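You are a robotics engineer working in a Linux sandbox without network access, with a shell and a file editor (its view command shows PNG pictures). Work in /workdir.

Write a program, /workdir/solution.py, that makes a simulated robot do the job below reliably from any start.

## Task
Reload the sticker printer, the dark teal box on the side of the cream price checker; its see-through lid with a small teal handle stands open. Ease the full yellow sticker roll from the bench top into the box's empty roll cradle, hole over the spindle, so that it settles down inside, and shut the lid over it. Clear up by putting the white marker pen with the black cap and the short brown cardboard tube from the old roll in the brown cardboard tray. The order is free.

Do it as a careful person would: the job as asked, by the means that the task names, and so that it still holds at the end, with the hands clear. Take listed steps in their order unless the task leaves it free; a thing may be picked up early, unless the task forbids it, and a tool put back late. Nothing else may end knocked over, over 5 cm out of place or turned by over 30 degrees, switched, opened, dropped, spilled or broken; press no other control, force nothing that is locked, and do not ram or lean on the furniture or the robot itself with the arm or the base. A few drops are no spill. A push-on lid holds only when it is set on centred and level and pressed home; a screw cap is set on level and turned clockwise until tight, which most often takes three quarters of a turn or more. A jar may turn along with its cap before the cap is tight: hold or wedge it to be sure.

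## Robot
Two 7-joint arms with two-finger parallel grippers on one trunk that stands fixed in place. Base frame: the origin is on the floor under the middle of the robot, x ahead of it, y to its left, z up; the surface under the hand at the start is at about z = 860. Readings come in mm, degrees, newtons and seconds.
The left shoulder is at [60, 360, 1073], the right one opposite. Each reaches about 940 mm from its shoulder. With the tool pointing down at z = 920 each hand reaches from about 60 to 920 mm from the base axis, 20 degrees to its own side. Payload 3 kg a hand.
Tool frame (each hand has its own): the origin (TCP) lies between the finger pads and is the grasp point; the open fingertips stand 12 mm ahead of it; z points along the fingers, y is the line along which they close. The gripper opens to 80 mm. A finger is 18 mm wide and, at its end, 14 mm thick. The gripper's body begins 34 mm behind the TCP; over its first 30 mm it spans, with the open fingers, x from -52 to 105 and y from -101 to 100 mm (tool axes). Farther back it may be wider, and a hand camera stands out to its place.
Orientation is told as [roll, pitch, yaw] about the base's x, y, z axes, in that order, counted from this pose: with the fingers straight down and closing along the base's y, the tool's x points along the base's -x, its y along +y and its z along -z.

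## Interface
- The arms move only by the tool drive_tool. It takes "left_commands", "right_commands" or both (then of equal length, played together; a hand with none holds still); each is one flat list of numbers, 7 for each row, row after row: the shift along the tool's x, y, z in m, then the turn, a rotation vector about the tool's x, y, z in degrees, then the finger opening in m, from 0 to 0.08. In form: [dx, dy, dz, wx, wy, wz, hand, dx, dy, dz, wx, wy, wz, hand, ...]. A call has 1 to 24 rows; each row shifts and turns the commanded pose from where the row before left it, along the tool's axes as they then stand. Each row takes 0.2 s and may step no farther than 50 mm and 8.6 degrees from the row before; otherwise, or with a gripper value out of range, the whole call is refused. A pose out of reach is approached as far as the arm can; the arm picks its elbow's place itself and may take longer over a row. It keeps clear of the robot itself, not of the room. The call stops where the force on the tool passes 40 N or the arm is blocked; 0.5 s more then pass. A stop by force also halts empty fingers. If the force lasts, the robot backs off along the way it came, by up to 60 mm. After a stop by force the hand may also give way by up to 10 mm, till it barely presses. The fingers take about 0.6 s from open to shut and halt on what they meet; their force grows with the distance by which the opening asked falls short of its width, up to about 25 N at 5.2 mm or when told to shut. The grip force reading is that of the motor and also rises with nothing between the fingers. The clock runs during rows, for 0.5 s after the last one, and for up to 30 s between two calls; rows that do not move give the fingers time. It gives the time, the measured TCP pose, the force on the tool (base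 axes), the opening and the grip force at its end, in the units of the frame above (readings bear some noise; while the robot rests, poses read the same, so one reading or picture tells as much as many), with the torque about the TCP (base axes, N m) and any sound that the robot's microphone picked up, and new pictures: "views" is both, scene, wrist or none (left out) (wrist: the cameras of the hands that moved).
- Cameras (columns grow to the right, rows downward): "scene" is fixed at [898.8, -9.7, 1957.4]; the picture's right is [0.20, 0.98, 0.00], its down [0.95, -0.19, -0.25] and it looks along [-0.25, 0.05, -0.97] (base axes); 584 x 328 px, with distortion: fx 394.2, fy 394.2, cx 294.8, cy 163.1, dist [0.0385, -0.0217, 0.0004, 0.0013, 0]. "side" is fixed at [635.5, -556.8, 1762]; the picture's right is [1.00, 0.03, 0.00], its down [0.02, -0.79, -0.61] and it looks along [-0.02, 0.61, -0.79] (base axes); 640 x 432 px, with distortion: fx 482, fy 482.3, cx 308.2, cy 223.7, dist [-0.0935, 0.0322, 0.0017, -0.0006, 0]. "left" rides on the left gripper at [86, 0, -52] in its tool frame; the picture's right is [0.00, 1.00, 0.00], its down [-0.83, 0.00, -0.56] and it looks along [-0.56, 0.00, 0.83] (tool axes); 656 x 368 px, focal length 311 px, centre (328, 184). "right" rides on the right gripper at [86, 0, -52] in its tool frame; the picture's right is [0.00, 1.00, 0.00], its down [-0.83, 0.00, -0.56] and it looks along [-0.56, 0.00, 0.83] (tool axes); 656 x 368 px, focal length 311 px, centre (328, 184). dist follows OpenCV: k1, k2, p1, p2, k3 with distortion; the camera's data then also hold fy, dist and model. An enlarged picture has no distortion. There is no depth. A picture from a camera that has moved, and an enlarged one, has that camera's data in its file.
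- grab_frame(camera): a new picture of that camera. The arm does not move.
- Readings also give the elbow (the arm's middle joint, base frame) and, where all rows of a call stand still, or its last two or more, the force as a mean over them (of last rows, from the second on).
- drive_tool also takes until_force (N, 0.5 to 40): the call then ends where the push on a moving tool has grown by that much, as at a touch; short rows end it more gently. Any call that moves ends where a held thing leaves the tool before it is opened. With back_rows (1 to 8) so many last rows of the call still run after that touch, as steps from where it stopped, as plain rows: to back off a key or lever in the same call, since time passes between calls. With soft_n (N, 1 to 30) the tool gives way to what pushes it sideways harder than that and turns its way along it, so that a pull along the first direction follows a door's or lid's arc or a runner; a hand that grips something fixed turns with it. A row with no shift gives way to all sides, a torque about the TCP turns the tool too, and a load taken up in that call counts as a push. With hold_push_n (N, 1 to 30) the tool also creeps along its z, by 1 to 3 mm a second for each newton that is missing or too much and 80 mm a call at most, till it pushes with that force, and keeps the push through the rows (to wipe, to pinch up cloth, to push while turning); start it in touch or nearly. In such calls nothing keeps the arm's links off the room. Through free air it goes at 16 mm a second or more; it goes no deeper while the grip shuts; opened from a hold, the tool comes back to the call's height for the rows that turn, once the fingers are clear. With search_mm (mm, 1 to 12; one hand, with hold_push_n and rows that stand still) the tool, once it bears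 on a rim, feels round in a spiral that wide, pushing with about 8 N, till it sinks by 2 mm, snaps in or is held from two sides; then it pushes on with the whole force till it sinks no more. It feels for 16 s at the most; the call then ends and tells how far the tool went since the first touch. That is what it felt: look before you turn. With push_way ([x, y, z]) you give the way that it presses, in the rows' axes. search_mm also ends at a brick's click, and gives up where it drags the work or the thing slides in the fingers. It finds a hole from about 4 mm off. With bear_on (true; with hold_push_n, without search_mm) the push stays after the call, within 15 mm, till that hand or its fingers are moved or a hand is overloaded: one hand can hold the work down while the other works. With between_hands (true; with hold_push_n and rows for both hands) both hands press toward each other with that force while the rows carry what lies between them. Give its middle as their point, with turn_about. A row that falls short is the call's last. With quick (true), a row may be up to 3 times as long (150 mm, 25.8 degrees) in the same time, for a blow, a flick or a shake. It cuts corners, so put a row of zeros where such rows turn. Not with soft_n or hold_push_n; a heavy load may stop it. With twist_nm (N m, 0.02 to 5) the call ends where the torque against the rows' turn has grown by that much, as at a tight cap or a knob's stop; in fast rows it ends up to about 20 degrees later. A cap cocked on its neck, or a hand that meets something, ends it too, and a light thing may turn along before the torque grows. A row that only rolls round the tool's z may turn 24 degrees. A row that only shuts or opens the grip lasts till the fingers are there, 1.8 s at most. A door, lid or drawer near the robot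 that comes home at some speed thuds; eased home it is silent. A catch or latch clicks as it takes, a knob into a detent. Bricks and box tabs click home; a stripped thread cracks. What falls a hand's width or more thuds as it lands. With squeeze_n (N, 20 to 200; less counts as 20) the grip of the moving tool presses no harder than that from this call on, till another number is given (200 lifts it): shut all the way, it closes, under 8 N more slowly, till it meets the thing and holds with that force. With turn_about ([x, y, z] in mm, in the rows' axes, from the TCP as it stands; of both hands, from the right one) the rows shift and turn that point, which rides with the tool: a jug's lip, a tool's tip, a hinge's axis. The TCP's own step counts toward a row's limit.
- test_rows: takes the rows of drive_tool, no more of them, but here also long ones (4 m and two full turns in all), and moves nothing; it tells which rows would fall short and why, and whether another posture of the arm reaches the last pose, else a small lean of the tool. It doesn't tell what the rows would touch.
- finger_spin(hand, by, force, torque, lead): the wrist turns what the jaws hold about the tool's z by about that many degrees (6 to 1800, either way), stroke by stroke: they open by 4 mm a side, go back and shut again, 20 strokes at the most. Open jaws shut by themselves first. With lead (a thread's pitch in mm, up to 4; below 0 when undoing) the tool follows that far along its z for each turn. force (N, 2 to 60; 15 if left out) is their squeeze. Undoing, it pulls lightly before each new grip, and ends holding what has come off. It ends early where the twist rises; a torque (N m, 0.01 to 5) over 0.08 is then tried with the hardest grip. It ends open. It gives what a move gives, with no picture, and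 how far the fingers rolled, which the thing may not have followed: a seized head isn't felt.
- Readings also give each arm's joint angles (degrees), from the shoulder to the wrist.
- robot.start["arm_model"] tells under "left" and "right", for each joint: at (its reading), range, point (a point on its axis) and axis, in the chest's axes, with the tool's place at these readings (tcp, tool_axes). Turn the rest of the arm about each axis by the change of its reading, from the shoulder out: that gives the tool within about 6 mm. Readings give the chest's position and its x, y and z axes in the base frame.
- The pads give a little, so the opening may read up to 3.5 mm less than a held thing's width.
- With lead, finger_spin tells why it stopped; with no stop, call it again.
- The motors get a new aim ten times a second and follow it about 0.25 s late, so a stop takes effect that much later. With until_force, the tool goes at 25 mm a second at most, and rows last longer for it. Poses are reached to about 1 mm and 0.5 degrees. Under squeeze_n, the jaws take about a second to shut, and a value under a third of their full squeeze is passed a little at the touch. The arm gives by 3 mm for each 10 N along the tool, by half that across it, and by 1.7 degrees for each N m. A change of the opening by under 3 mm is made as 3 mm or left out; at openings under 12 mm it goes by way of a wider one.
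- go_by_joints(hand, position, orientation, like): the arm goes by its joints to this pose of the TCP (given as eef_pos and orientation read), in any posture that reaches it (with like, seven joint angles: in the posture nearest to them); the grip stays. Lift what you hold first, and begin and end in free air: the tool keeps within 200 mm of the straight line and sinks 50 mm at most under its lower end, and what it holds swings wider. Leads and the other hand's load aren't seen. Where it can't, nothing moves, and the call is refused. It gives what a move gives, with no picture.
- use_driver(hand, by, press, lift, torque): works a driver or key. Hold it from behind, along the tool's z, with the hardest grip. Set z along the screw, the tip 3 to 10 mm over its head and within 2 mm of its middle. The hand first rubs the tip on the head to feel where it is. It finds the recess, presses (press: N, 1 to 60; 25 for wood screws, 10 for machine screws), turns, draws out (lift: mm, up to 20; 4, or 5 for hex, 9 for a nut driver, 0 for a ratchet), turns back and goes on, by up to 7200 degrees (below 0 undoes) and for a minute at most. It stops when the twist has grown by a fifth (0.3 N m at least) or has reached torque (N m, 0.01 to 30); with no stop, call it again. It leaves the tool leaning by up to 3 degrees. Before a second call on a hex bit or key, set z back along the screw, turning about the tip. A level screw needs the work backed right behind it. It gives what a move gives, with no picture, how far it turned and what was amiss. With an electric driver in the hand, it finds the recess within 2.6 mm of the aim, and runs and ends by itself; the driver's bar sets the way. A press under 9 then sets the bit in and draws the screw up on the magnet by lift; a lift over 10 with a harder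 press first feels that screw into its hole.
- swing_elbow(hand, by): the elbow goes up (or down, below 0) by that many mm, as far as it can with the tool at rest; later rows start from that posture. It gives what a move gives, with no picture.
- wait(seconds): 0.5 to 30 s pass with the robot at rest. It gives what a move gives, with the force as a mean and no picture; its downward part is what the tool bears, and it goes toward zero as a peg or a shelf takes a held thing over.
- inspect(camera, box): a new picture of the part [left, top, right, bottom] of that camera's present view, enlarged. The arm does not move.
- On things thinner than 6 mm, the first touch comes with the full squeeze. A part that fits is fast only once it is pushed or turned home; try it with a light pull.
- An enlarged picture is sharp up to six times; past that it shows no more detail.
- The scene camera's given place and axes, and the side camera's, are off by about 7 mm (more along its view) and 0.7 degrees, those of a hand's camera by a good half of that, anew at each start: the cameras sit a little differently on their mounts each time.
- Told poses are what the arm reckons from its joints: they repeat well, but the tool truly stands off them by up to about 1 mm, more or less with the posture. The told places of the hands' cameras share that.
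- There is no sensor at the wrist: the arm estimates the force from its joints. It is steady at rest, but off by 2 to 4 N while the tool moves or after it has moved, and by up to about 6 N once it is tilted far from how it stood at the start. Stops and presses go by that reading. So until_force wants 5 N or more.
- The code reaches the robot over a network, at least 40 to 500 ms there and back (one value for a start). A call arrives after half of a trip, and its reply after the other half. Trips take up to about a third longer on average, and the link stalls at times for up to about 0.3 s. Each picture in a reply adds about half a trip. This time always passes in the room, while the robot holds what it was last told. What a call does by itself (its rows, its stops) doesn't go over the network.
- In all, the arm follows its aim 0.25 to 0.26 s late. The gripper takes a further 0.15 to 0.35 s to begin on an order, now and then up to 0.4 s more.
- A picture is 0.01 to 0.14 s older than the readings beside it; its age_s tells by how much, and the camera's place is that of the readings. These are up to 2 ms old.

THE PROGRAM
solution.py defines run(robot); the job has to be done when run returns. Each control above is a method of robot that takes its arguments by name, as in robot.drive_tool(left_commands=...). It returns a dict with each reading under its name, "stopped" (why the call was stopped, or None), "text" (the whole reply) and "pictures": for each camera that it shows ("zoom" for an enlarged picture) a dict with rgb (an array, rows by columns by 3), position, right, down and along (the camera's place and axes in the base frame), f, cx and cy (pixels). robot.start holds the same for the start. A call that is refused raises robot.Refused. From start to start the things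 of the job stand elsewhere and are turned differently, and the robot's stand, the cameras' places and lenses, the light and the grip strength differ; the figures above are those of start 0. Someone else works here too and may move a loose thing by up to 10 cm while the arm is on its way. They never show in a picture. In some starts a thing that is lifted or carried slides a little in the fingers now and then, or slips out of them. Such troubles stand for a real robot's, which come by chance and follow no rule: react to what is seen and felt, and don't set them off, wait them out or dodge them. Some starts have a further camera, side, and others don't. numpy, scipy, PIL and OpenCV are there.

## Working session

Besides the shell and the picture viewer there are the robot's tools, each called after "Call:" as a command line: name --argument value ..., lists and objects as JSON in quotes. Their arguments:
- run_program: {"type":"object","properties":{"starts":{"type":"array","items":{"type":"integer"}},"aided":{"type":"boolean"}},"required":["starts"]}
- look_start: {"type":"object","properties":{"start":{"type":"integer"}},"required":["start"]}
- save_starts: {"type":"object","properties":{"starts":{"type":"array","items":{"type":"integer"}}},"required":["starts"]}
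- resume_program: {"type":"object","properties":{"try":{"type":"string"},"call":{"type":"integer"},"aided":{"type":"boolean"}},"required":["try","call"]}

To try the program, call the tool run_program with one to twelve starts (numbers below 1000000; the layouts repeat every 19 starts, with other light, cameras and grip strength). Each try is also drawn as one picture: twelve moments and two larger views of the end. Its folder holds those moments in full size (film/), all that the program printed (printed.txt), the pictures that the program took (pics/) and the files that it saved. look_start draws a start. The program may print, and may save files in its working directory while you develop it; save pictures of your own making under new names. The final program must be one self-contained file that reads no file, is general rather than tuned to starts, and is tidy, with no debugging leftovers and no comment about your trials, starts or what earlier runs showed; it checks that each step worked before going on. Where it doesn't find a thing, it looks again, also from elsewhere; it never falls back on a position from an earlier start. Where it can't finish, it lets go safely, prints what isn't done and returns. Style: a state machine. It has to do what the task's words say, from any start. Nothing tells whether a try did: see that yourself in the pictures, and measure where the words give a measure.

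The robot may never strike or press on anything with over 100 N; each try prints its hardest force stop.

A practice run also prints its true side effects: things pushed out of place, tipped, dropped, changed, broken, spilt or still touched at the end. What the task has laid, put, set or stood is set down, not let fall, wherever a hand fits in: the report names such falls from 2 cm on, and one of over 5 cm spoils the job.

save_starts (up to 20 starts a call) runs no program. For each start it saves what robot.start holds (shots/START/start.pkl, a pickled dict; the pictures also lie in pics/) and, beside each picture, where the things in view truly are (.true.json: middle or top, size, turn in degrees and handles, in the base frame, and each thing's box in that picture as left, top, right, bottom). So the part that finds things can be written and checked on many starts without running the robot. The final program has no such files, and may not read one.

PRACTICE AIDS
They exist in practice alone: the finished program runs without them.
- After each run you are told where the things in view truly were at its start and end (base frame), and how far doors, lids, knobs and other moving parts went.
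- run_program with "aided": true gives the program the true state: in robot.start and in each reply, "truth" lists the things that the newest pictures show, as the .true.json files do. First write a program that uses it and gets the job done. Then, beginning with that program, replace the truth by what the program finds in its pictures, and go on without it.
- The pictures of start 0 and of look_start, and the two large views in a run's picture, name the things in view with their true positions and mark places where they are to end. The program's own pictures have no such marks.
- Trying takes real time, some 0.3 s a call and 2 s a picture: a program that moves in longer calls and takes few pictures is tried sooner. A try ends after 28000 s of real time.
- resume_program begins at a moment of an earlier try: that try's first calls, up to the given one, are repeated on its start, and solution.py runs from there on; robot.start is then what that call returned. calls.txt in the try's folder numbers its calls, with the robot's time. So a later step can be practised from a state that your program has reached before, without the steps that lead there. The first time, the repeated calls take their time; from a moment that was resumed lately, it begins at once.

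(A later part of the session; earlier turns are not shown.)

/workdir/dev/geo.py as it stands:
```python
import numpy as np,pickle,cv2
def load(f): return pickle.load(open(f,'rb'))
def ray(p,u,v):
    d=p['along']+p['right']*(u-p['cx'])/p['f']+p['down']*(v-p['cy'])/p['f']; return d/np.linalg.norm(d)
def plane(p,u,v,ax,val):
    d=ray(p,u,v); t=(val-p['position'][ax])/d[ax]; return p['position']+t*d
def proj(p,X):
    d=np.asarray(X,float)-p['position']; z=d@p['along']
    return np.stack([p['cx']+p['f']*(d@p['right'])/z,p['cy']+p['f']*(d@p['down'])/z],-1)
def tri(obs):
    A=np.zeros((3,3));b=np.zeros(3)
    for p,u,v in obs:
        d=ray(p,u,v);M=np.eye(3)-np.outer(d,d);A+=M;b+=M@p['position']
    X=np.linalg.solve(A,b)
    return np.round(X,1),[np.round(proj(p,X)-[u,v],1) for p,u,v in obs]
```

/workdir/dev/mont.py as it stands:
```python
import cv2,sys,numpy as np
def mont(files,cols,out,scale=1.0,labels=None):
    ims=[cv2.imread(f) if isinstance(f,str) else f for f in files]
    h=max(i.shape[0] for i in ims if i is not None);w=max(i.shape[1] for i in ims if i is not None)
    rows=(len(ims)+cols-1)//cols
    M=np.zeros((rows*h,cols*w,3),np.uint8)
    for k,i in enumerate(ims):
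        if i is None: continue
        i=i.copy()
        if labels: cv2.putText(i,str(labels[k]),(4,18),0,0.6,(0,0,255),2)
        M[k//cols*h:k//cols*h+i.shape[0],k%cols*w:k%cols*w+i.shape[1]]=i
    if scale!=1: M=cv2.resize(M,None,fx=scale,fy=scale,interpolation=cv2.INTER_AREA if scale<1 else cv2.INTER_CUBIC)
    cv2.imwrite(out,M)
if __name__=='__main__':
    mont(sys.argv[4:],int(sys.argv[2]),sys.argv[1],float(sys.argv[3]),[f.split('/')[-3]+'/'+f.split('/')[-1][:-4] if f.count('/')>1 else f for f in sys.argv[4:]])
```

```bash
cd /workdir/dev; cat src/e_job.py; cat dbg.txt mk.py
```

```text
# ----------------------------------------------------------------------- job

class Job:
    """The state machine: each state does one step and returns the next state."""

    def __init__(self, robot):
        self.robot = robot
        self.left, self.right = Arm(robot, "left"), Arm(robot, "right")
        self.printer = self.tray = self.sponge = None
        self.items = dict.fromkeys(CYLINDERS)
        self.done, self.tries = set(), dict.fromkeys([*CYLINDERS, "lid"], 0)
        self.arm = self.name = self.goal = self.grasp = None

    def run(self):
        state = self.prepare
        for _ in range(MOST_STEPS):
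            try:
                state = state()
            except (Mishap, self.robot.Refused) as trouble:
                print(f"{state.__name__}: {trouble}")
                state = self.recover if state != self.recover else self.choose
            if state is None:
                break
        self.withdraw()
        undone = [text for name, text in PARTS.items() if name not in self.done]
        print("Not done: " + "; ".join(undone) if undone else "The job is done.")

    # ---- what is known of the bench

    def printer_shapes(self):
        blocks = PRINTER_BLOCKS[:-1] if "lid" in self.done else PRINTER_BLOCKS
        return [self.printer.to_base(corners((x0, y0, 0), (x1, y1, top))) for x0, x1, y0, y1, top in blocks]

    def tray_shapes(self):
        (x, y, z), wall = TRAY * [0.5, 0.5, 1], TRAY_WALL
        boxes = (((-x, -y, 0), (x, y, wall)), ((-x, -y, 0), (wall - x, y, z)), ((x - wall, -y, 0), (x, y, z)),
                 ((-x, -y, 0), (x, wall - y, z)), ((-x, y - wall, 0), (x, y, z)))
        return [self.tray.to_base(corners(low, high)) for low, high in boxes]

    def shapes(self, but=None):
        """Everything that stands on the bench, as sets of points."""
        shapes = [item.surface() for name, item in self.items.items() if item is not None and name != but]
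        shapes += self.printer_shapes() if self.printer else []
        shapes += self.tray_shapes() if self.tray else []
        return shapes + ([self.sponge.box(SPONGE)] if self.sponge else [])

    def travel(self, arm, pose):
        other = self.left if arm is self.right else self.right
        relief = Relief(self.shapes())
        other.rest(relief)
        arm.travel(pose, relief)

    def on_bench(self, places):
        local = self.printer.to_local(places)[..., :2]
        return ((local > WORK_AREA[0]) & (local < WORK_AREA[1])).all(axis=-1)

    def in_tray(self, places):
        return (np.abs(self.tray.to_local(places)[..., :2]) < TRAY[:2] / 2).all(axis=-1)

    def outside_tray(self, places):
        return self.on_bench(places) & (self.tray is None or ~self.in_tray(places))

    def hiding(self, arm, name):
        """The shapes that may hide this item from the arm's camera."""
        shapes = self.printer_shapes()[1:]
        shapes += [block.box(size) for block, size in ((self.tray, TRAY), (self.sponge, SPONGE)) if block]
        if name == "tube" and self.items["roll"] is not None:
            shapes.append(self.items["roll"].surface())
        if arm.load is not None:
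            shapes.append(arm.pose[:3] + arm.load.points() @ axes_of(arm.pose).T)
        return shapes

    def look(self, arm):
        """Takes a picture and brings what is known up to date with it."""
        view = arm.view()
        held = [] if arm.load is None else self.hiding(arm, None)[-1:]
        if self.tray is not None:
            self.tray = follow_tray(view, self.tray, held + [item.surface() for item in self.items.values() if item])
        if self.tray is None:
            self.tray = find_block(view, view.brown, TRAY, self.on_bench)
        self.sponge = find_block(view, view.green, SPONGE, self.on_bench) or self.sponge
        for name, finder in (("roll", find_roll), ("tube", find_tube), ("pen", find_pen)):
            if name in self.done or (arm.load is not None and arm.load.name == name):
                continue
            known = view.without(self.hiding(arm, name))
            old, new = self.items[name], finder(view, known, self.outside_tray)
            if old is None or any(item and view.shows(item.surface(5), known) > 0.85 for item in (old, new)):
                self.items[name] = new
        return view

    def find_tray(self, arm):
        for spot in TRAY_LOOKS:
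            if self.tray is not None:
                return
            self.travel(arm, arm.above(self.printer.to_base(spot), 390))
            self.look(arm)
        if self.tray is None:
            raise Mishap("the tray isn't to be seen")

    # ---- getting ready

    def prepare(self):
        for arm in (self.left, self.right):
            arm.move(np.append(REST[arm.name][:3], arm.pose[3:]))
            arm.move(np.append(REST[arm.name][:4], [0, 0]))
            arm.rest(Relief([]))
        for arm in (self.right, self.left):
            fits = []
            for pose in CALIBRATION_POSES:
                self.travel(arm, pose)
                fits.append(calibrate(arm.picture(), arm.gap))
                if fits[-1][1] > 0.45:
                    break
            arm.mount = max(fits, key=lambda fit: fit[1])[0]
            if arm is self.right:
                self.find_printer()
        return self.survey

    def find_printer(self):
        for spot in PRINTER_LOOKS:
            self.travel(self.right, self.right.above(np.array(spot), 430))
            self.printer = find_printer(self.right.view())
            if self.printer is not None:
                return
        raise Mishap("the printer isn't to be seen")

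    def survey(self):
        self.find_tray(self.left)
        self.travel(self.left, self.left.above(self.printer.to_base(BENCH_LOOKS[0]), 390))
        self.look(self.left)
        return self.choose

    def choose(self):
        """Picks the next part of the job, leaving for later what is hard to get at."""
        todo = [name for name in ("pen", "tube", "roll") if name not in self.done and self.tries[name] < MOST_TRIES]
        if self.printer is None or self.left.mount is None:
            return None
        if "roll" in self.done and "lid" not in self.done and self.tries["lid"] < 3:
            return self.shut_lid
        if not todo:
            return None
        self.name = min(todo, key=lambda name: self.tries[name] + (name == "pen" and self.crowded(name)))
        self.tries[self.name] += 1
        return self.search if self.items[self.name] is None else self.aim

    def crowded(self, name):
        item = self.items[name]
        grasps = plan_grasps(1, item, self.shapes(but=name), TILTS) if item else []
        return not grasps or grasps[0].cost > 15

    def search(self):
        """Looks for a missing item from one place after the other."""
        for spot in BENCH_LOOKS:
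            arm = self.left if spot[1] > 100 else self.right
            self.travel(arm, arm.above(self.printer.to_base(spot), 390 - 50 * (self.tries[self.name] % 3)))
            self.look(arm)
            if self.items[self.name] is not None:
                return self.aim
        return self.check_cradle if self.name == "roll" else self.check_tray

    # ---- taking an item

    def aim(self):
        """Looks at the item from straight above until it lies still, then plans what to do with it."""
        self.find_tray(self.left)
        arm = self.right if self.name == "roll" else self.left
        for _ in range(6):
            before = self.items[self.name]
            if before is None:
                return self.search
            self.travel(arm, arm.above(before.centre, max(250, before.centre[2] - BENCH + 200)))
            self.look(arm)
            if self.items[self.name] is not None and apart(self.items[self.name].centre, before.centre) < 8:
                return self.plan
        raise Mishap(f"the {self.name} doesn't lie still")

    def spots(self, arm, goal):
        if goal == "tray":
            places = self.tray.to_base(grid(np.arange(-84, 85, 12), np.arange(-48, 49, 12), [TRAY_WALL]))
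            costs = 0.25 * np.abs(self.printer.to_local(places)[:, 1] - self.printer.to_local(self.tray.foot)[1]
                                  - (24 if self.name == "pen" else -30))
        else:
            places = self.printer.to_base(HANDY + grid(np.arange(-60, 61, 20), np.arange(-120, 121, 20), [0]))
            costs = 0.1 * np.linalg.norm(places - self.printer.to_base(HANDY), axis=1)
        return Spots(arm.side, self.name, places, costs, self.shapes(but=self.name))

    def plan(self):
        """Takes the item to its goal if a hand can; otherwise to a handier place on the bench."""
        self.find_tray(self.left)
        item, shapes = self.items[self.name], self.shapes(but=self.name)
        if self.name == "roll":
            options = [(self.right, "cradle")] * item.standing + [(self.right, "bench"), (self.left, "bench")]
        else:
            options = [(self.left, "tray"), (self.right, "tray"), (self.left, "bench"), (self.right, "bench")]
        relief = Relief(self.shapes())
        for arm, goal in options:
            grasps = plan_grasps(arm.side, item, shapes, [SEAT_TILT] if goal == "cradle" else TILTS)
            if goal == "cradle":
                plans = [(grasp, None) for grasp in grasps]
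            else:
                plans = plan_transfers(grasps, self.spots(arm, goal), self.name == "roll" or item.standing)
            for grasp, _ in plans[:8]:
                way = arm.route(arm.pose, raised(grasp.pose, HOVER), relief, None)
                if arm.can_follow([*way, grasp.pose]):
                    self.arm, self.goal, self.grasp = arm, goal, grasp
                    return self.approach
        raise Mishap(f"no hand can get at the {self.name}")

    def approach(self):
        """Goes to just above the grasp and checks from there that the item is where it was."""
        arm, grasp, item = self.arm, self.grasp, self.items[self.name]
        self.travel(arm, raised(grasp.pose, HOVER))
        view = arm.view()
        if self.name == "pen":
            seen = fit_pen(view, item)
        else:
            finder = find_roll if self.name == "roll" else find_tube
            seen = finder(view, view.without(self.hiding(arm, self.name)),
                          lambda places: np.linalg.norm((places - item.centre)[..., :2], axis=-1) < 30)
        if seen is None or apart(seen.centre, item.centre) > 5:
            self.items[self.name] = seen or item
            arm.move(raised(arm.pose, 40))
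            self.look(arm)
            raise Mishap(f"the {self.name} is no longer where it was")
        turn = 0.0 if item.standing else wrap(2 * (seen.yaw - item.yaw)) / 2
        place = seen.centre + about_z(turn) @ (grasp.pose[:3] - item.centre)
        self.grasp = replace(grasp, pose=np.concatenate([place[:2], grasp.pose[2:]]))
        self.items[self.name] = replace(item, centre=seen.centre, yaw=item.yaw + turn)
        return self.take

    def take(self):
        arm, grasp = self.arm, self.grasp
        arm.opening = grasp.opening
        arm.move(raised(grasp.pose, HOVER), raised(grasp.pose, HOVER - 4), step=2)
        arm.drive(grasp.pose, step=8, until_force=TOUCH)
        if arm.measured[2] > grasp.pose[2] + 4:
            raise Mishap(f"the hand met something on its way down to the {self.name}")
        arm.fingers(0, squeeze_n=SQUEEZE[self.name])
        if not arm.holds(self.name):
            arm.fingers(grasp.opening)
            raise Mishap(f"the fingers missed the {self.name}")
        arm.load, self.items[self.name] = grasp.load, None
        arm.move(raised(arm.pose, 25), step=12)
        return self.seat_roll if self.goal == "cradle" else self.set_down

    # ---- putting it in its place

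    def set_down(self):
        arm, load = self.arm, self.arm.load
        upright = self.name == "roll" or abs((axes_of(self.grasp.pose) @ load.axis)[2]) > 0.8
        for _ in range(4):
            self.find_tray(arm)
            spots, tray = self.spots(arm, self.goal), self.tray
            release, _ = spots.best(load, upright)
            if release is None:
                self.goal = "bench"
                continue
            self.travel(arm, raised(release, HOVER))
            self.look(arm)
            if self.goal == "tray" and (self.tray is None or apart(self.tray.foot, tray.foot) > 5):
                continue
            arm.drive(release, step=8, until_force=TOUCH)
            arm.check_hold()
            if arm.measured[2] < release[2] + 12:
                self.let_go(load.landed(arm.pose, spots.floor))
                return self.check_tray if self.goal == "tray" else self.aim
            arm.move(raised(release, HOVER))
        raise Mishap(f"there is no free place for the {self.name}")

    def let_go(self, landed):
        arm = self.arm
        width, arm.load, self.items[self.name] = arm.load.width, None, landed
        arm.fingers(width + RELEASE)
        arm.move(raised(arm.pose, 60), step=15)
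        arm.opening = OPEN

    def check_tray(self):
        self.find_tray(self.left)
        self.travel(self.left, self.left.above(self.tray.to_base([0, 0, 0]), 300))
        view = self.look(self.left)
        self.find_tray(self.left)
        floor = BENCH + TRAY_WALL
        if self.name == "pen":
            item = find_pen(view, view.clear, self.in_tray, floor)
        else:
            item = find_tube_in_tray(view, self.tray)
        if item is None:
            self.items[self.name] = None
            raise Mishap(f"the {self.name} isn't to be seen in the tray")
        self.items[self.name] = item
        self.done.add(self.name)
        return self.choose

    def seat_roll(self):
        """Sights the spindle past the roll, then lowers the roll over it until the fingers meet the rim."""
        arm, length = self.arm, CYLINDERS["roll"][1]
        facing = self.printer.yaw + SEAT_HEADING
        for nudge in NUDGES:
            spindle = self.printer.to_base(SPINDLE_TOP * UP)
            sighting = np.append(spindle - 55 * heading(facing), [facing, 0, SEAT_TILT])
            sighting[2] = BENCH + CRADLE_RIM + length + 22
            if apart(arm.pose, sighting) > 70:
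                self.travel(arm, sighting + np.append(self.printer.to_base([0, 110, 0]) - self.printer.foot, [0, 0, 0]))
            arm.move(sighting)
            view = arm.view()
            seen = find_spindle(view, spindle)
            top = find_roll_top(view, arm.measured[2], lambda p: np.linalg.norm(p - arm.measured[:3], axis=-1) < 25, 20)
            if seen is None or top is None:
                break
            self.printer = replace(self.printer, foot=np.append(seen[:2], BENCH))
            hang = top - arm.measured[:3]
            over = np.concatenate([(seen - hang)[:2] + nudge, sighting[2:]])
            arm.move(over, step=15)
            seated = raised(over, BENCH + CRADLE_RIM + FINGERS_ON_RIM - over[2])
            arm.drive(raised(seated, -3), step=5, until_force=TOUCH)
            arm.check_hold()
            if arm.measured[2] + hang[2] - length < seen[2] - 6:
                self.let_go(None)
                return self.check_cradle
            arm.move(over, step=15)
        self.goal = "bench"
        return self.set_down

    def check_cradle(self):
        spindle = self.printer.to_base(SPINDLE_TOP * UP)
        facing = self.printer.yaw + SEAT_HEADING
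        pose = np.append(spindle - 30 * heading(facing) + 135 * UP, [facing, 0, SEAT_TILT])
        if apart(self.right.pose, pose) < 60:
            self.right.move(pose)
        else:
            self.travel(self.right, pose)
        height = BENCH + CRADLE_FLOOR + CYLINDERS["roll"][1]
        top = find_roll_top(self.right.view(), height, lambda p: np.linalg.norm((p - spindle)[..., :2], axis=-1) < 25, 20)
        if top is None or apart(top, spindle) > 7 or top[2] > height + 8:
            raise Mishap("the roll isn't down in the cradle")
        self.items["roll"] = None
        self.done.add("roll")
        return self.choose

    # ---- the lid

    def by_handle(self, angle, aside, above):
        """The pose of the shut, upright fingers by the handle when the lid is open by this angle."""
        turn = np.radians(angle + HANDLE_LEAD)
        place = HINGE + [-2, HANDLE_ARM * np.cos(turn) + aside, HANDLE_ARM * np.sin(turn) + above]
        return np.append(self.printer.to_base(place), [self.printer.yaw + LID_HEADING, 0, 0])

    def shut_lid(self):
        """Swings the lid over by its handle, eases it down from above and presses until its catch clicks."""
        arm = self.right
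        self.tries["lid"] += 1
        behind = self.by_handle(LID_OPEN, -34, 0)
        self.travel(arm, raised(behind, 75))
        arm.fingers(0)
        arm.heard = ""
        arcs = ([behind], [self.by_handle(angle, -19, 0) for angle in np.arange(LID_OPEN, 41, -7)],
                [self.by_handle(42, -26, 24), self.by_handle(42, 0, 24)],
                [self.by_handle(angle, 0, FINGERS_ON_HANDLE) for angle in (42, 35, 28, 21, 14, 8, 3)])
        for arc in arcs:
            if arm.drive(*arc, step=8, until_force=25):
                raise Mishap("the lid doesn't swing")
        shut = self.by_handle(0, 0, FINGERS_ON_HANDLE)
        for force in (12, 21, 30):
            arm.drive(*[arm.pose] * 8, hold_push_n=force)
            if "click" in arm.heard:
                break
        home = abs(arm.measured[2] - shut[2]) < 4
        arm.move(raised(shut, 70), step=20)
        if not home or "click" not in arm.heard:
            raise Mishap("the lid's catch hasn't taken")
        self.done.add("lid")
        return self.choose

    # ---- trouble

    def recover(self):
        """Frees the hands after a mishap."""
        for arm in (self.left, self.right):
            if arm.load is not None:
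                self.lower_and_let_go(arm)
            if arm.pose[2] < REST[arm.name][2] - 100:
                arm.drive(raised(arm.pose, 50), step=15)
            arm.fingers(OPEN)
        return self.choose

    def lower_and_let_go(self, arm):
        """Sets what the arm holds down on whatever is under it."""
        floor = Relief(self.shapes()).lowest(arm.pose[None], arm.load.points(), 0)[0]
        arm.drive(raised(arm.pose, min(floor - arm.pose[2], 0)), step=8, until_force=TOUCH)
        arm.fingers(arm.load.width + RELEASE)
        arm.load = None

    def withdraw(self):
        for arm in (self.right, self.left):
            try:
                if arm.load is not None:
                    self.lower_and_let_go(arm)
                arm.rest(Relief(self.shapes()))
            except (Mishap, self.robot.Refused) as trouble:
                print(f"withdraw: {trouble}")


def run(robot):
    Job(robot).run()


# ---- debugging layer (never part of the final file)
import pickle as _pk, time as _tm
_N=[0]; _LOG=open('log.txt','w')
def _log(*a):
    _LOG.write(' '.join(str(x) for x in a)+'\n'); _LOG.flush()
_print=print
def print(*a):
    _log('!!',*a); _print(*a)
np.set_printoptions(precision=1,suppress=True,linewidth=200)
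_pic=Arm.picture
def _picture(self):
    p=_pic(self); _N[0]+=1
    d=dict(p); d.update(gap=self.gap,pose=self.measured,mount=self.mount and (self.mount.shift,self.mount.twist,self.mount.grey),hand=self.name)
    _pk.dump(d,open(f'p{_N[0]:02d}.pkl','wb')); _log('  pic',_N[0],self.name[0],self.measured)
    return p
Arm.picture=_picture
_note=Arm.note
def _n(self,reply,path):
    _note(self,reply,path)
    _log('    mv',self.name[0],'t',reply['time_s'],path[-1],'err',self.measured-path[-1],'gap',self.gap,'F',reply[self.name+'_contact_force'],'E',int(reply[self.name+'_elbow'][1]),'J',np.round(self.joints).astype(int).tolist(),reply.get('stopped') or '',reply.get('heard') or '')
Arm.note=_n
_cal=calibrate
def calibrate(p,g):
    r=_cal(p,g); _log('  cal',r); return r
_cf=Arm.can_follow
def _c(self,way):
    r=_cf(self,way)
    if not r: _log('  cannot follow',way[-1],stretch(self.side,way[-1]),wind(self.side,way[-1]))
    return r
Arm.can_follow=_c
def _wrap(name):
    f=getattr(Job,name)
    def g(self,*a):
        if name!='look': _log('STATE',name,self.name)
        r=f(self,*a)
        if name in('look','check_tray','approach'): _log('  know',{k:v and (v.centre.round(1).tolist(),round(float(v.yaw)),v.standing) for k,v in self.items.items()},'tray',self.tray and (self.tray.foot[:2],round(float(self.tray.yaw),1)),'sp',self.sponge and self.sponge.foot[:2])
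        if name=='plan': _log('  plan',self.arm.name,self.goal,self.grasp)
        if name in('prepare','seat_roll'): _log('  printer',self.printer)
        return r
    g.__name__=name; setattr(Job,name,g)
for _s in 'prepare survey choose search aim plan approach take set_down check_tray seat_roll check_cradle shut_lid recover look'.split(): _wrap(_s)
_frt=find_roll_top
def find_roll_top(v,h,w,sd=0.01):
    r=_frt(v,h,w,sd)
    if sd>1:_log('  rolltop',r)
    return r
import glob,sys
def build(parts=None):
    return ''.join(open(f).read() for f in sorted(glob.glob('/workdir/dev/src/*.py')) if parts is None or f.split('/')[-1][0] in parts)
if __name__=='__main__':
    s=build()
    open('/workdir/dev/sol.py','w').write(s)
    open('/workdir/solution.py','w').write(s+''.join(open(f'/workdir/dev/{a}.txt').read() for a in sys.argv[1:]))
```

```bash
cd /workdir/dev; cat lg.py show.py t7.py; ls ../runs; ls ../runs/008_start0; python3 lg.py 008 | head -120
```

```text
import sys,re
# compact log: lg.py RUN [from-pattern] [n lines] ; moves only when notable or with -m
f=sys.argv[1];full='-m' in sys.argv;args=[a for a in sys.argv[2:] if a!='-m']
L=open(f'/workdir/runs/{f}/log.txt').read().split('\n')
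if args: L=L[next(i for i,l in enumerate(L) if re.search(args[0],l)):]
out=[]
for l in L:
    l=re.sub(r'np.float64|array|dtype=float32|pose=|load=|Load|Grasp|name=|Block|Mount','',l);l=re.sub(r' +',' ',l).replace('[ ','[').replace('. ',' ').replace('.]',']').replace('True','S').replace('False','L').replace("'",'')
    l=re.sub(r'(\.\d)\d+',r'\1',l)
    if l.startswith(' mv') and not full and not re.search('stopp|click|thud|ended',l): continue
    out.append(l[:230])
print('\n'.join(out[:int(args[1]) if len(args)>1 else 500]))
import sys,cv2,numpy as np
from geo import load
from mont import mont
out=sys.argv[1];cols=int(sys.argv[2]);sc=float(sys.argv[3])
fs=sys.argv[4:]
mont([load(f)['rgb'][...,::-1].copy() for f in fs],cols,out,sc,[f.split('/')[-2].split('_')[-1]+'/'+f.split('/')[-1][:-4] for f in fs])
import mk,sys,time,pickle
exec(mk.build('ab'))
from geo import load
np.set_printoptions(linewidth=200,suppress=True)
def f(x): return 'None' if x is None else str(np.round(x,1))
E={k:[] for k in('roll','tube','pen','tray','penc')}
for s in (1,2,9,10,12,18):
  p=load(f'../runs/006_start{s}/L2.pkl');m=calibrate(p,p['gap'])
  tray0=find_block(View(p,m,80),View(p,m,80).brown,TRAY,lambda P:True)
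  for hand,cal,names in(('right','Rr1','R0 R1 Rr1 Rr2'),('left','L2','L0 L1 L2 Lpen1 Lpen2 Ltube1 Ltube2')):
    p=load(f'../runs/006_start{s}/{cal}.pkl');m=calibrate(p,p['gap'])
    for n in names.split():
        p=load(f'../runs/006_start{s}/{n}.pkl');T=p['truth'];v=View(p,m,80)
        C=lambda k:np.array(T[k].get('centre',T[k].get('top')),float)
        Sp=C('sticker roll bay')
        where=lambda P:(P[...,0]>Sp[0]-190)&(P[...,0]<Sp[0]+420)&(P[...,1]>Sp[1]+100)&(P[...,1]<Sp[1]+600)
        tk='cardboard delivery tray'
        tr=follow_tray(v,tray0,[])
        if tr is None: print(s,n,'tray lost');tr=tray0
        E['tray'].append([*(tr.foot-C(tk))[:2],wrap(2*(tr.yaw-T[tk]['yaw']))/2])
        hid=[tr.box(TRAY)]
        for name,k,fn in(('roll','sticker roll',find_roll),('tube','empty roll core',find_tube),('pen','marker pen',find_pen)):
            kn=v.without(hid)
            true=Item(name,C(k),T[k]['yaw'],name!='pen');sight=v.shows(true.surface(5),kn)
            r=fn(v,kn,where)
            if r is None:
                if sight>0.8: print(s,n,name,'missed',round(sight,2))
                continue
            e=[*(r.centre-C(k))[:2],wrap(2*(r.yaw-T[k]['yaw']))/2 if name=='pen' else 0]
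            if np.hypot(*e[:2])>(6 if n[1]=='0' else 3.5) or abs(e[2])>2.5 or r.standing!=true.standing: print(s,n,name,f(e),r.standing,'sight true',round(sight,2),'found',round(v.shows(r.surface(5),kn),2))
            elif n[1]!='0': E[name].append(e)
            if name=='pen':E['penc'].append(pen_contrasts(v,r.centre[None],np.array([r.yaw]))[0])
            if name=='roll':hid.append(r.surface())
for k,e in E.items(): print(k,len(e),np.nanpercentile(e,[0,10,50,90,100],axis=0).T.round(1).tolist())
002_start0
003_start0
004_start0
005_start0
006_start1
006_start10
006_start12
006_start18
006_start2
006_start9
007_start0
008_start0
calls.txt
film
film.png
log.txt
p01.pkl
p02.pkl
p03.pkl
p04.pkl
p05.pkl
p06.pkl
p07.pkl
p08.pkl
p09.pkl
p10.pkl
p11.pkl
p12.pkl
p13.pkl
p14.pkl
p15.pkl
p16.pkl
p17.pkl
p18.pkl
p19.pkl
p20.pkl
p21.pkl
p22.pkl
p23.pkl
p24.pkl
p25.pkl
pics
printed.txt
solution.pyTraceback (most recent call last):
  File "/workdir/dev/lg.py", line 4, in <module>
    L=open(f'/workdir/runs/{f}/log.txt').read().split('\n')
      ~~~~^^^^^^^^^^^^^^^^^^^^^^^^^^^^^^
FileNotFoundError: [Errno 2] No such file or directory: '/workdir/runs/008/log.txt'
```

```bash
cd /workdir/dev; python3 lg.py 008_start0 | cut -c1-200 | head -110
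```

```text
STATE prepare None
 pic 1 r [699.6 90.6 1061 0.2 0 34.1]
 cal ((shift=([0.2, -1.7, -1.2]), twist=(0.1), grey=([136., 128., 112], )), 0.5)
 pic 2 r [678.5 -235 1198.8 7.8 0.2 34 ]
 pic 3 l [699.6 89.4 1060.1 0 0.2 33.9]
 cal ((shift=([-1.9, -0.6, -8.6]), twist=(0.4), grey=([132., 125., 107], )), 0.5)
 printer (foot=([668.8, -226 , 860 ]), yaw=0.1)
STATE survey None
 pic 4 l [866.4 156.5 1159 -9.6 -0.2 33.9]
 know {roll: ([739.2, 91.2, 882.0], 0, S), tube: None, pen: None} tray (([898.6, 148.3]), 0.0) sp None
 pic 5 l [655.6 182.6 1158 -11.4 -0.1 34.1]
 know {roll: ([740.6, 90.9, 882.0], 0, S), tube: ([476.0, -91.8, 873.5], 0, L), pen: ([480.8, -122.9, 869.0], 72, L)} tray (([899.6, 147.6]), -1.0) sp [606.4 3.9]
STATE choose None
STATE aim pen
 pic 6 l [445.4 -99.4 1018.7 -34.5 0 34.2]
 know {roll: ([740.6, 90.9, 882.0], 0, S), tube: None, pen: ([440.5, -352.2, 869.0], 22, L)} tray (([899.6, 147.6]), -1.0) sp [612.6 11 ]
 pic 7 l [410.1 -323.3 1018.5 -43 0 34.1]
 know {roll: ([740.6, 90.9, 882.0], 0, S), tube: None, pen: None} tray (([899.6, 147.6]), -1.0) sp [612.6 11 ]
STATE search pen
 pic 8 l [656.3 182.9 1108.7 -11.4 0.2 34 ]
 know {roll: ([741.0, 90.9, 882.0], 0, S), tube: ([475.6, -69.2, 873.5], -1, L), pen: ([876.6, 314.8, 869.0], 328, L)} tray (([897.6, 147.6]), -0.8) sp [606.4 4.3]
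STATE aim pen
 pic 9 l [834.2 317.5 1019.9 -2.1 0.1 34.2]
 know {roll: ([741.0, 90.9, 882.0], 0, S), tube: ([475.6, -69.2, 873.5], -1, L), pen: ([875.6, 313.7, 869.0], 326, L)} tray (([893.6, 147.6]), -0.6) sp [606.4 4.3]
STATE plan pen
 plan left tray (([850.7, 330.3, 875.3, -23.6, 0 , 25 ]), opening=(44.0), (pen, centre=([24.5, 0 , 18.4]), axis=([0.9, 0 , 0.4])), cost=(5.8))
STATE approach pen
 pic 10 l [850.2 329.7 920.2 -23.5 0.1 25 ]
 know {roll: ([741.0, 90.9, 882.0], 0, S), tube: ([475.6, -69.2, 873.5], -1, L), pen: ([876.2, 313.2, 869.0], 327, L)} tray (([893.6, 147.6]), -0.6) sp [606.4 4.3]
STATE take pen
STATE set_down pen
 pic 11 l [858.1 172.4 940 -0.1 -0.1 15.2]
 know {roll: ([741.0, 90.9, 882.0], 0, S), tube: ([475.6, -69.2, 873.5], -1, L), pen: None} tray (([891.6, 148.3]), 0.6) sp [606.4 4.3]
STATE check_tray pen
 pic 12 l [850.4 156.8 1069.2 -9.7 -0.1 34 ]
 know {roll: ([739.3, 91.0, 882.0], 0, S), tube: ([475.6, -69.2, 873.5], -1, L), pen: ([886.3, 171.9, 872.0], 0, L)} tray (([899.5, 148.2]), 0.0) sp [606.4 4.3]
 know {roll: ([739.3, 91.0, 882.0], 0, S), tube: ([475.6, -69.2, 873.5], -1, L), pen: ([884.6, 173.3, 872.0], 0, L)} tray (([899.5, 148.2]), 0.0) sp [606.4 4.3]
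STATE choose pen
STATE aim tube
 pic 13 l [440.7 -46.6 1018.5 -32 0.2 34.2]
 know {roll: ([739.3, 91.0, 882.0], 0, S), tube: None, pen: ([884.6, 173.3, 872.0], 0, L)} tray (([899.5, 148.2]), 0.0) sp [612.7 10.6]
STATE search tube
 pic 14 l [656.5 182.5 1109 -11.3 0.2 34.2]
 know {roll: ([740.9, 90.8, 882.0], 0, S), tube: ([676.9, 279.9, 882.0], 0, S), pen: ([884.6, 173.3, 872.0], 0, L)} tray (([899.5, 147.7]), -0.6) sp [605.7 1.1]
STATE aim tube
 pic 15 l [634.8 283.8 1019 -5.2 0 34.2]
 know {roll: ([741.2, 89.3, 882.0], 0, S), tube: ([676.5, 279.5, 882.0], 0, S), pen: ([884.6, 173.3, 872.0], 0, L)} tray (([899.5, 147.7]), -0.6) sp [605.7 1.1]
STATE plan tube
 plan left tray (([676.5, 279.5, 897 , -10 , 0 , 25 ]), opening=(50.0), (tube, centre=([-6.3, 0 , 13.6]), axis=([0.4, 0 , -0.9])), cost=(0.0))
STATE approach tube
 pic 16 l [676.5 280 942.9 -9.8 0.1 25 ]
 pic 17 l [676.4 279.4 982 -9.7 0.2 25.1]
 know {roll: ([741.2, 89.3, 882.0], 0, S), tube: ([622.4, 294.4, 882.0], 0, S), pen: ([884.6, 173.3, 872.0], 0, L)} tray (([899.5, 147.7]), -0.6) sp [605.7 1.1]
!! approach: the tube is no longer where it was
STATE recover tube
STATE choose tube
STATE aim roll
 pic 18 r [701.9 72.9 1019.1 23.6 0 34.1]
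 know {roll: ([742.5, 91.9, 882.0], 0, S), tube: ([622.4, 294.4, 882.0], 0, S), pen: ([884.6, 173.3, 872.0], 0, L)} tray (([903.5, 147.9]), -0.9) sp [605.7 1.1]
STATE plan roll
 plan right cradle (([742.5, 91.9, 905.5, 30 , 0 , 45 ]), opening=(74.0), (roll, centre=([-16.6, 0 , 16.6]), axis=([0.7, -0 , -0.7])), cost=(1.7))
STATE approach roll
 pic 19 r [741.7 91.8 951.2 30 -0.1 44.9]
 know {roll: ([741.8, 92.2, 882.0], 0, S), tube: ([622.4, 294.4, 882.0], 0, S), pen: ([884.6, 173.3, 872.0], 0, L)} tray (([903.5, 147.9]), -0.9) sp [605.7 1.1]
STATE take roll
STATE seat_roll roll
 pic 20 r [622.2 -195.2 1021.9 -32.8 -0.2 44.9]
 rolltop [623.3 -196.9 1021.7]
 mv r t 115.9 [667.2 -223.3 966.5 -32.9 0 45 ] err [-0.2 0.9 3.9 -0 -0.1 -0.1] gap 51.3 F [-0.6, -1.1, 0.6] E -243 J [65, 20, -52, 125, -57, 22, -78] stopped in row 12 (right hand): the force on the t
 printer (foot=([668.2, -225 , 860 ]), yaw=0.1)
STATE check_cradle roll
 pic 21 r [642.6 -209.1 1071.7 -32.6 0 45 ]
 rolltop [667.2 -223.4 952.4]
STATE choose roll
STATE shut_lid roll
 mv r t 143.1 [666.1 -181.7 997.9 -24.9 0 0 ] err [-0.3 0.7 -4.5 0.2 0.2 -0.1] gap 0.0 F [-6.1, 0.0, 10.7] E -225 J [60, 27, -50, 104, 24, 60, -154] click
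STATE choose roll
STATE aim tube
 pic 22 l [581.1 298 1018.2 -4.4 0.1 34.2]
 know {roll: None, tube: ([623.3, 293.9, 882.0], 0, S), pen: ([884.6, 173.3, 872.0], 0, L)} tray (([903.5, 147.9]), -0.9) sp [605.7 1.1]
STATE plan tube
 plan left tray (([623.3, 293.9, 897 , -10 , 0 , 30 ]), opening=(50.0), (tube, centre=([-7.5, 0 , 13 ]), axis=([0.5, 0 , -0.9])), cost=(0.4))
STATE approach tube
 pic 23 l [622.4 293.4 942.4 -9.9 -0.2 29.7]
 know {roll: None, tube: ([623.2, 294.5, 882.0], 0, S), pen: ([884.6, 173.3, 872.0], 0, L)} tray (([903.5, 147.9]), -0.9) sp [605.7 1.1]
STATE take tube
STATE set_down tube
 pic 24 l [878.3 124.7 945.6 -30.1 0.3 30.2]
 know {roll: None, tube: None, pen: ([884.6, 173.3, 872.0], 0, L)} tray (([902 , 148.7]), 0.5) sp [605.7 1.1]
 mv l t 171.2 [879.1 124.3 900.1 -30 0 30 ] err [-1.2 -0.9 1 -0.1 0.3 0.1] gap 26.3 F [0.7, -0.9, 2.8] E 302 J [8, 57, 12, 68, -2, 28, -197] stopped in row 6 (left hand): the force on the tool changed
STATE check_tray tube
 pic 25 l [860.8 155.4 1069.1 -9.6 -0.2 33.9]
 know {roll: None, tube: ([878.0, 123.5, 885.0], -136, np.S_), pen: ([884.6, 173.3, 872.0], 0, L)} tray (([899.8, 148.4]), 0.1) sp [605.7 1.1]
 know {roll: None, tube: ([881.8, 120.4, 885.0], 0, S), pen: ([884.6, 173.3, 872.0], 0, L)} tray (([899.8, 148.4]), 0.1) sp [605.7 1.1]
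STATE choose tube
!! The job is done.
```

View /workdir/start0/pics/000_side.png

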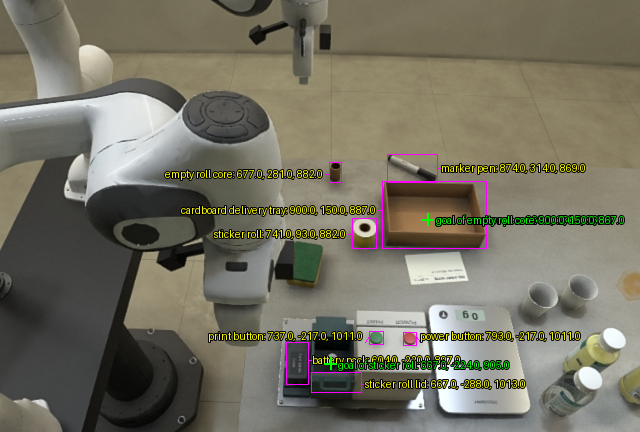

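```bash
cd /workdir/dev; cat geo.py | head -40; python3 show.py /tmp/m.png 2 1.0 ../runs/008_start0/p0{5,6,7,8}.pkl
```

```text
import numpy as np,pickle,cv2
def load(f): return pickle.load(open(f,'rb'))
def ray(p,u,v):
    d=p['along']+p['right']*(u-p['cx'])/p['f']+p['down']*(v-p['cy'])/p['f']; return d/np.linalg.norm(d)
def plane(p,u,v,ax,val):
    d=ray(p,u,v); t=(val-p['position'][ax])/d[ax]; return p['position']+t*d
def proj(p,X):
    d=np.asarray(X,float)-p['position']; z=d@p['along']
    return np.stack([p['cx']+p['f']*(d@p['right'])/z,p['cy']+p['f']*(d@p['down'])/z],-1)
def tri(obs):
    A=np.zeros((3,3));b=np.zeros(3)
    for p,u,v in obs:
        d=ray(p,u,v);M=np.eye(3)-np.outer(d,d);A+=M;b+=M@p['position']
    X=np.linalg.solve(A,b)
    return np.round(X,1),[np.round(proj(p,X)-[u,v],1) for p,u,v in obs]
```

View /tmp/m.png

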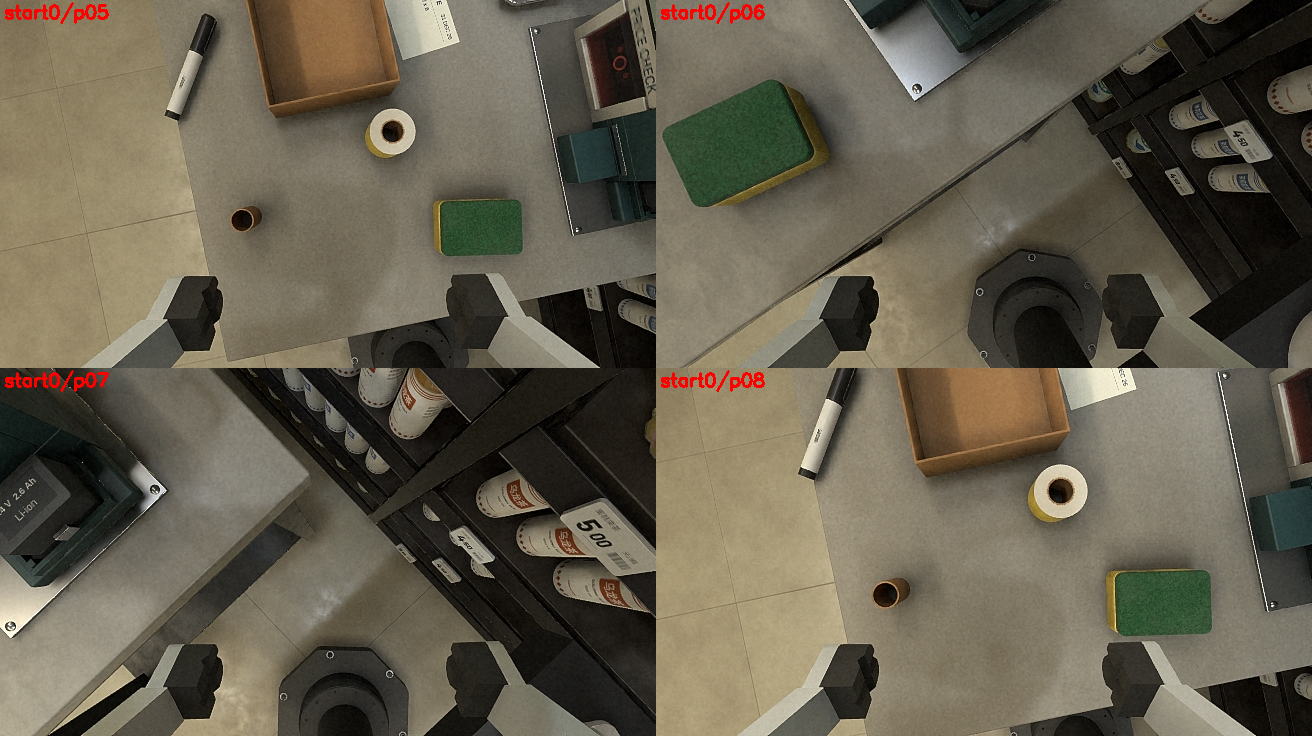

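```bash
cd /workdir/dev; python3 lg.py 008_start0 -m | grep -E "mv r|STATE" | sed -e 's/err \[[^]]*\]//; s/F \[[^]]*\]//' | cut -c1-130 | grep -v -E "pen|tube" | head -70; cat fk.py | head -30
```

```text
 mv r t 0.0 [0 0 0 -180 0 0]  gap 79.9  E -348 J [7, -10, 6, 108, 1, 82, 12] 
STATE prepare None
 mv r t 9.5 [540 -180 1230 -180 0 -0]  gap 79.9  E -341 J [10, -9, 10, 105, 1, 84, 20] 
 mv r t 14.6 [540 -180 1230 -10 0 0]  gap 79.9  E -347 J [20, -9, 1, 105, 0, 84, -150] 
 mv r t 15.7 [540 -180 1230 -10 0 15]  gap 79.9  E -359 J [20, -16, 3, 117, -8, 68, -145] 
 mv r t 18.5 [700 90 1060 0 0 34]  gap 79.9  E -228 J [31, 31, 8, 85, -38, 42, -119] 
 mv r t 21.8 [678.2 -235.7 1198.8 7.8 0 34 ]  gap 79.9  E -347 J [6, -5, 5, 118, -3, 33, -174] 
 mv r t 23.9 [540 -180 1230 -10 0 15]  gap 79.9  E -345 J [9, -17, 12, 117, -5, 67, -148] 
STATE survey None
STATE choose None
 mv r t 90.2 [540 -180 1230 -10 0 15]  gap 79.9  E -346 J [10, -17, 12, 117, -5, 67, -148] 
STATE aim roll
 mv r t 97.3 [702.4 72.6 1018.8 23.4 0 34 ]  gap 79.9  E -261 J [20, 31, 16, 95, -32, 24, -146] 
STATE plan roll
STATE approach roll
 mv r t 99.2 [742.5 91.9 950.5 30 0 45 ]  gap 79.9  E -236 J [24, 44, 7, 88, -43, 5, -141] 
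STATE take roll
 mv r t 101.8 [741.8 92.2 946.5 30 0 45 ]  gap 74.0  E -232 J [25, 45, 6, 87, -43, 4, -141] 
 mv r t 104.1 [741.8 92.2 905.5 30 0 45 ]  gap 74.0  E -220 J [28, 49, 2, 86, -45, 1, -137] 
 mv r t 105.9 [741.8 92.2 905.5 30 0 45 ]  gap 51.3  E -220 J [28, 49, 2, 86, -45, 1, -137] 
 mv r t 107.1 [741.8 92.2 930.5 30 0 45 ]  gap 51.3  E -226 J [27, 46, 4, 87, -42, 2, -141] 
STATE seat_roll roll
 mv r t 109.5 [622.4 -86.2 1022 -32.9 0 45 ]  gap 51.1  E -240 J [76, 15, -46, 119, -50, 41, -78] 
 mv r t 110.7 [622.6 -196.2 1022 -32.9 0 45 ]  gap 51.1  E -305 J [72, 5, -51, 130, -63, 36, -76] 
 mv r t 112.4 [667.2 -223.3 1022 -32.9 0 45 ]  gap 51.3  E -276 J [68, 13, -53, 125, -56, 28, -84] 
 mv r t 115.9 [667.2 -223.3 966.5 -32.9 0 45 ]  gap 51.3  E -243 J [65, 20, -52, 125, -57, 22, -78] stopped in row 12 (right hand)
 mv r t 117.1 [667 -222.4 970.4 -32.9 -0.1 44.9]  gap 62.3  E -243 J [65, 20, -52, 125, -57, 22, -78] 
 mv r t 118.8 [667 -222.4 1030.4 -32.9 -0.1 44.9]  gap 62.3  E -283 J [66, 11, -52, 124, -56, 30, -84] 
STATE check_cradle roll
 mv r t 119.8 [643 -208.7 1072 -32.9 0 45 ]  gap 79.9  E -325 J [70, 1, -50, 126, -60, 39, -84] 
STATE choose roll
STATE shut_lid roll
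 mv r t 121.1 [643 -208.7 1106.8 -32.9 0 45 ]  gap 79.9  E -343 J [70, -2, -49, 124, -59, 44, -87] 
 mv r t 123.3 [666.6 -352 1119 -24.9 0 0 ]  gap 79.9  E -298 J [55, 16, -61, 100, 15, 72, -164] 
 mv r t 124.9 [666.6 -352 1119 -24.9 0 0 ]  gap 0.0  E -298 J [55, 16, -61, 100, 14, 72, -164] 
 mv r t 128.8 [666.6 -352 1044 -24.9 0 0 ]  gap 0.0  E -282 J [53, 20, -58, 107, 19, 63, -167] 
 mv r t 134.2 [666.3 -237.3 1036.8 -24.9 0 0 ]  gap 0.0  E -253 J [59, 22, -54, 105, 20, 63, -157] 
 mv r t 136.9 [666.2 -218.3 1060.8 -24.9 0 0 ]  gap 0.0  E -252 J [61, 21, -54, 102, 19, 66, -154] 
 mv r t 140.8 [666.1 -181.7 997.9 -24.9 0 0 ]  gap 0.0  E -226 J [61, 27, -50, 104, 24, 60, -154] 
 mv r t 143.1 [666.1 -181.7 997.9 -24.9 0 0 ]  gap 0.0  E -225 J [60, 27, -50, 104, 24, 60, -154] click
 mv r t 144.5 [666.1 -180.5 1063.1 -24.9 0 0 ]  gap 0.0  E -243 J [61, 22, -51, 100, 19, 66, -151] 
 mv r t 145.4 [666.1 -180.5 1063.1 -24.9 0 0 ]  gap 0.0  E -241 J [62, 23, -53, 100, 20, 68, -151] 
STATE choose roll
 mv r t 147.1 [540 -180 1230 -10 0 15]  gap 0.0  E -445 J [74, -24, -42, 116, -28, 72, -130] 
 mv r t 147.9 [540 -180 1230 -10 0 15]  gap 0.0  E -441 J [75, -23, -43, 115, -27, 73, -131] 
 mv r t 150.4 [540 -180 1230 -10 0 15]  gap 0.0  E -361 J [21, -17, 2, 117, -8, 67, -145] 
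import pickle,numpy as np
from scipy.spatial.transform import Rotation as Rot
M=pickle.load(open('/workdir/shots/0/start.pkl','rb'))['arm_model']
def fk(h,J):
    m=M[h];P=np.array(m['point']+[m['tcp']],float);A=np.array(m['axis'],float)
    for i in range(7):
        R=Rot.from_rotvec(A[i]*(J[i]-m['at'][i]),degrees=True).as_matrix()
        P[i+1:]=(P[i+1:]-P[i])@R.T+P[i];A[i+1:]=A[i+1:]@R.T
    return P+[0,0,1073],A
def clear(J):
    "y of elbow, of wrist, and of the forearm's side bulge (right arm)"
    P,A=fk('right',J);return np.round([P[3][1],P[4][1],(P[4]-130*A[4]-100*A[5])[1],(P[3]-90*A[3])[1]])
if __name__=='__main__':
    print(clear([34,-30,-25,127,-12,82,-150]),clear([4,-27,-1,127,0,80,3]),fk('right',[34,-30,-25,127,-12,82,-150])[0].round())
    import re,glob
    for f in('004_start0','005_start0','006_start9','006_start1'):
        out=[]
        for l in open(f'/workdir/runs/{f}/printed.txt'):
            m=re.search(r'^r (\[.*?\]).* J (\[.*?\])',l)
            if m: out.append(f'{m[1]} {m[2]} {clear(eval(m[2]))}')
        print(f,len(out));print('\n'.join(out[::max(1,len(out)//6)]))
```

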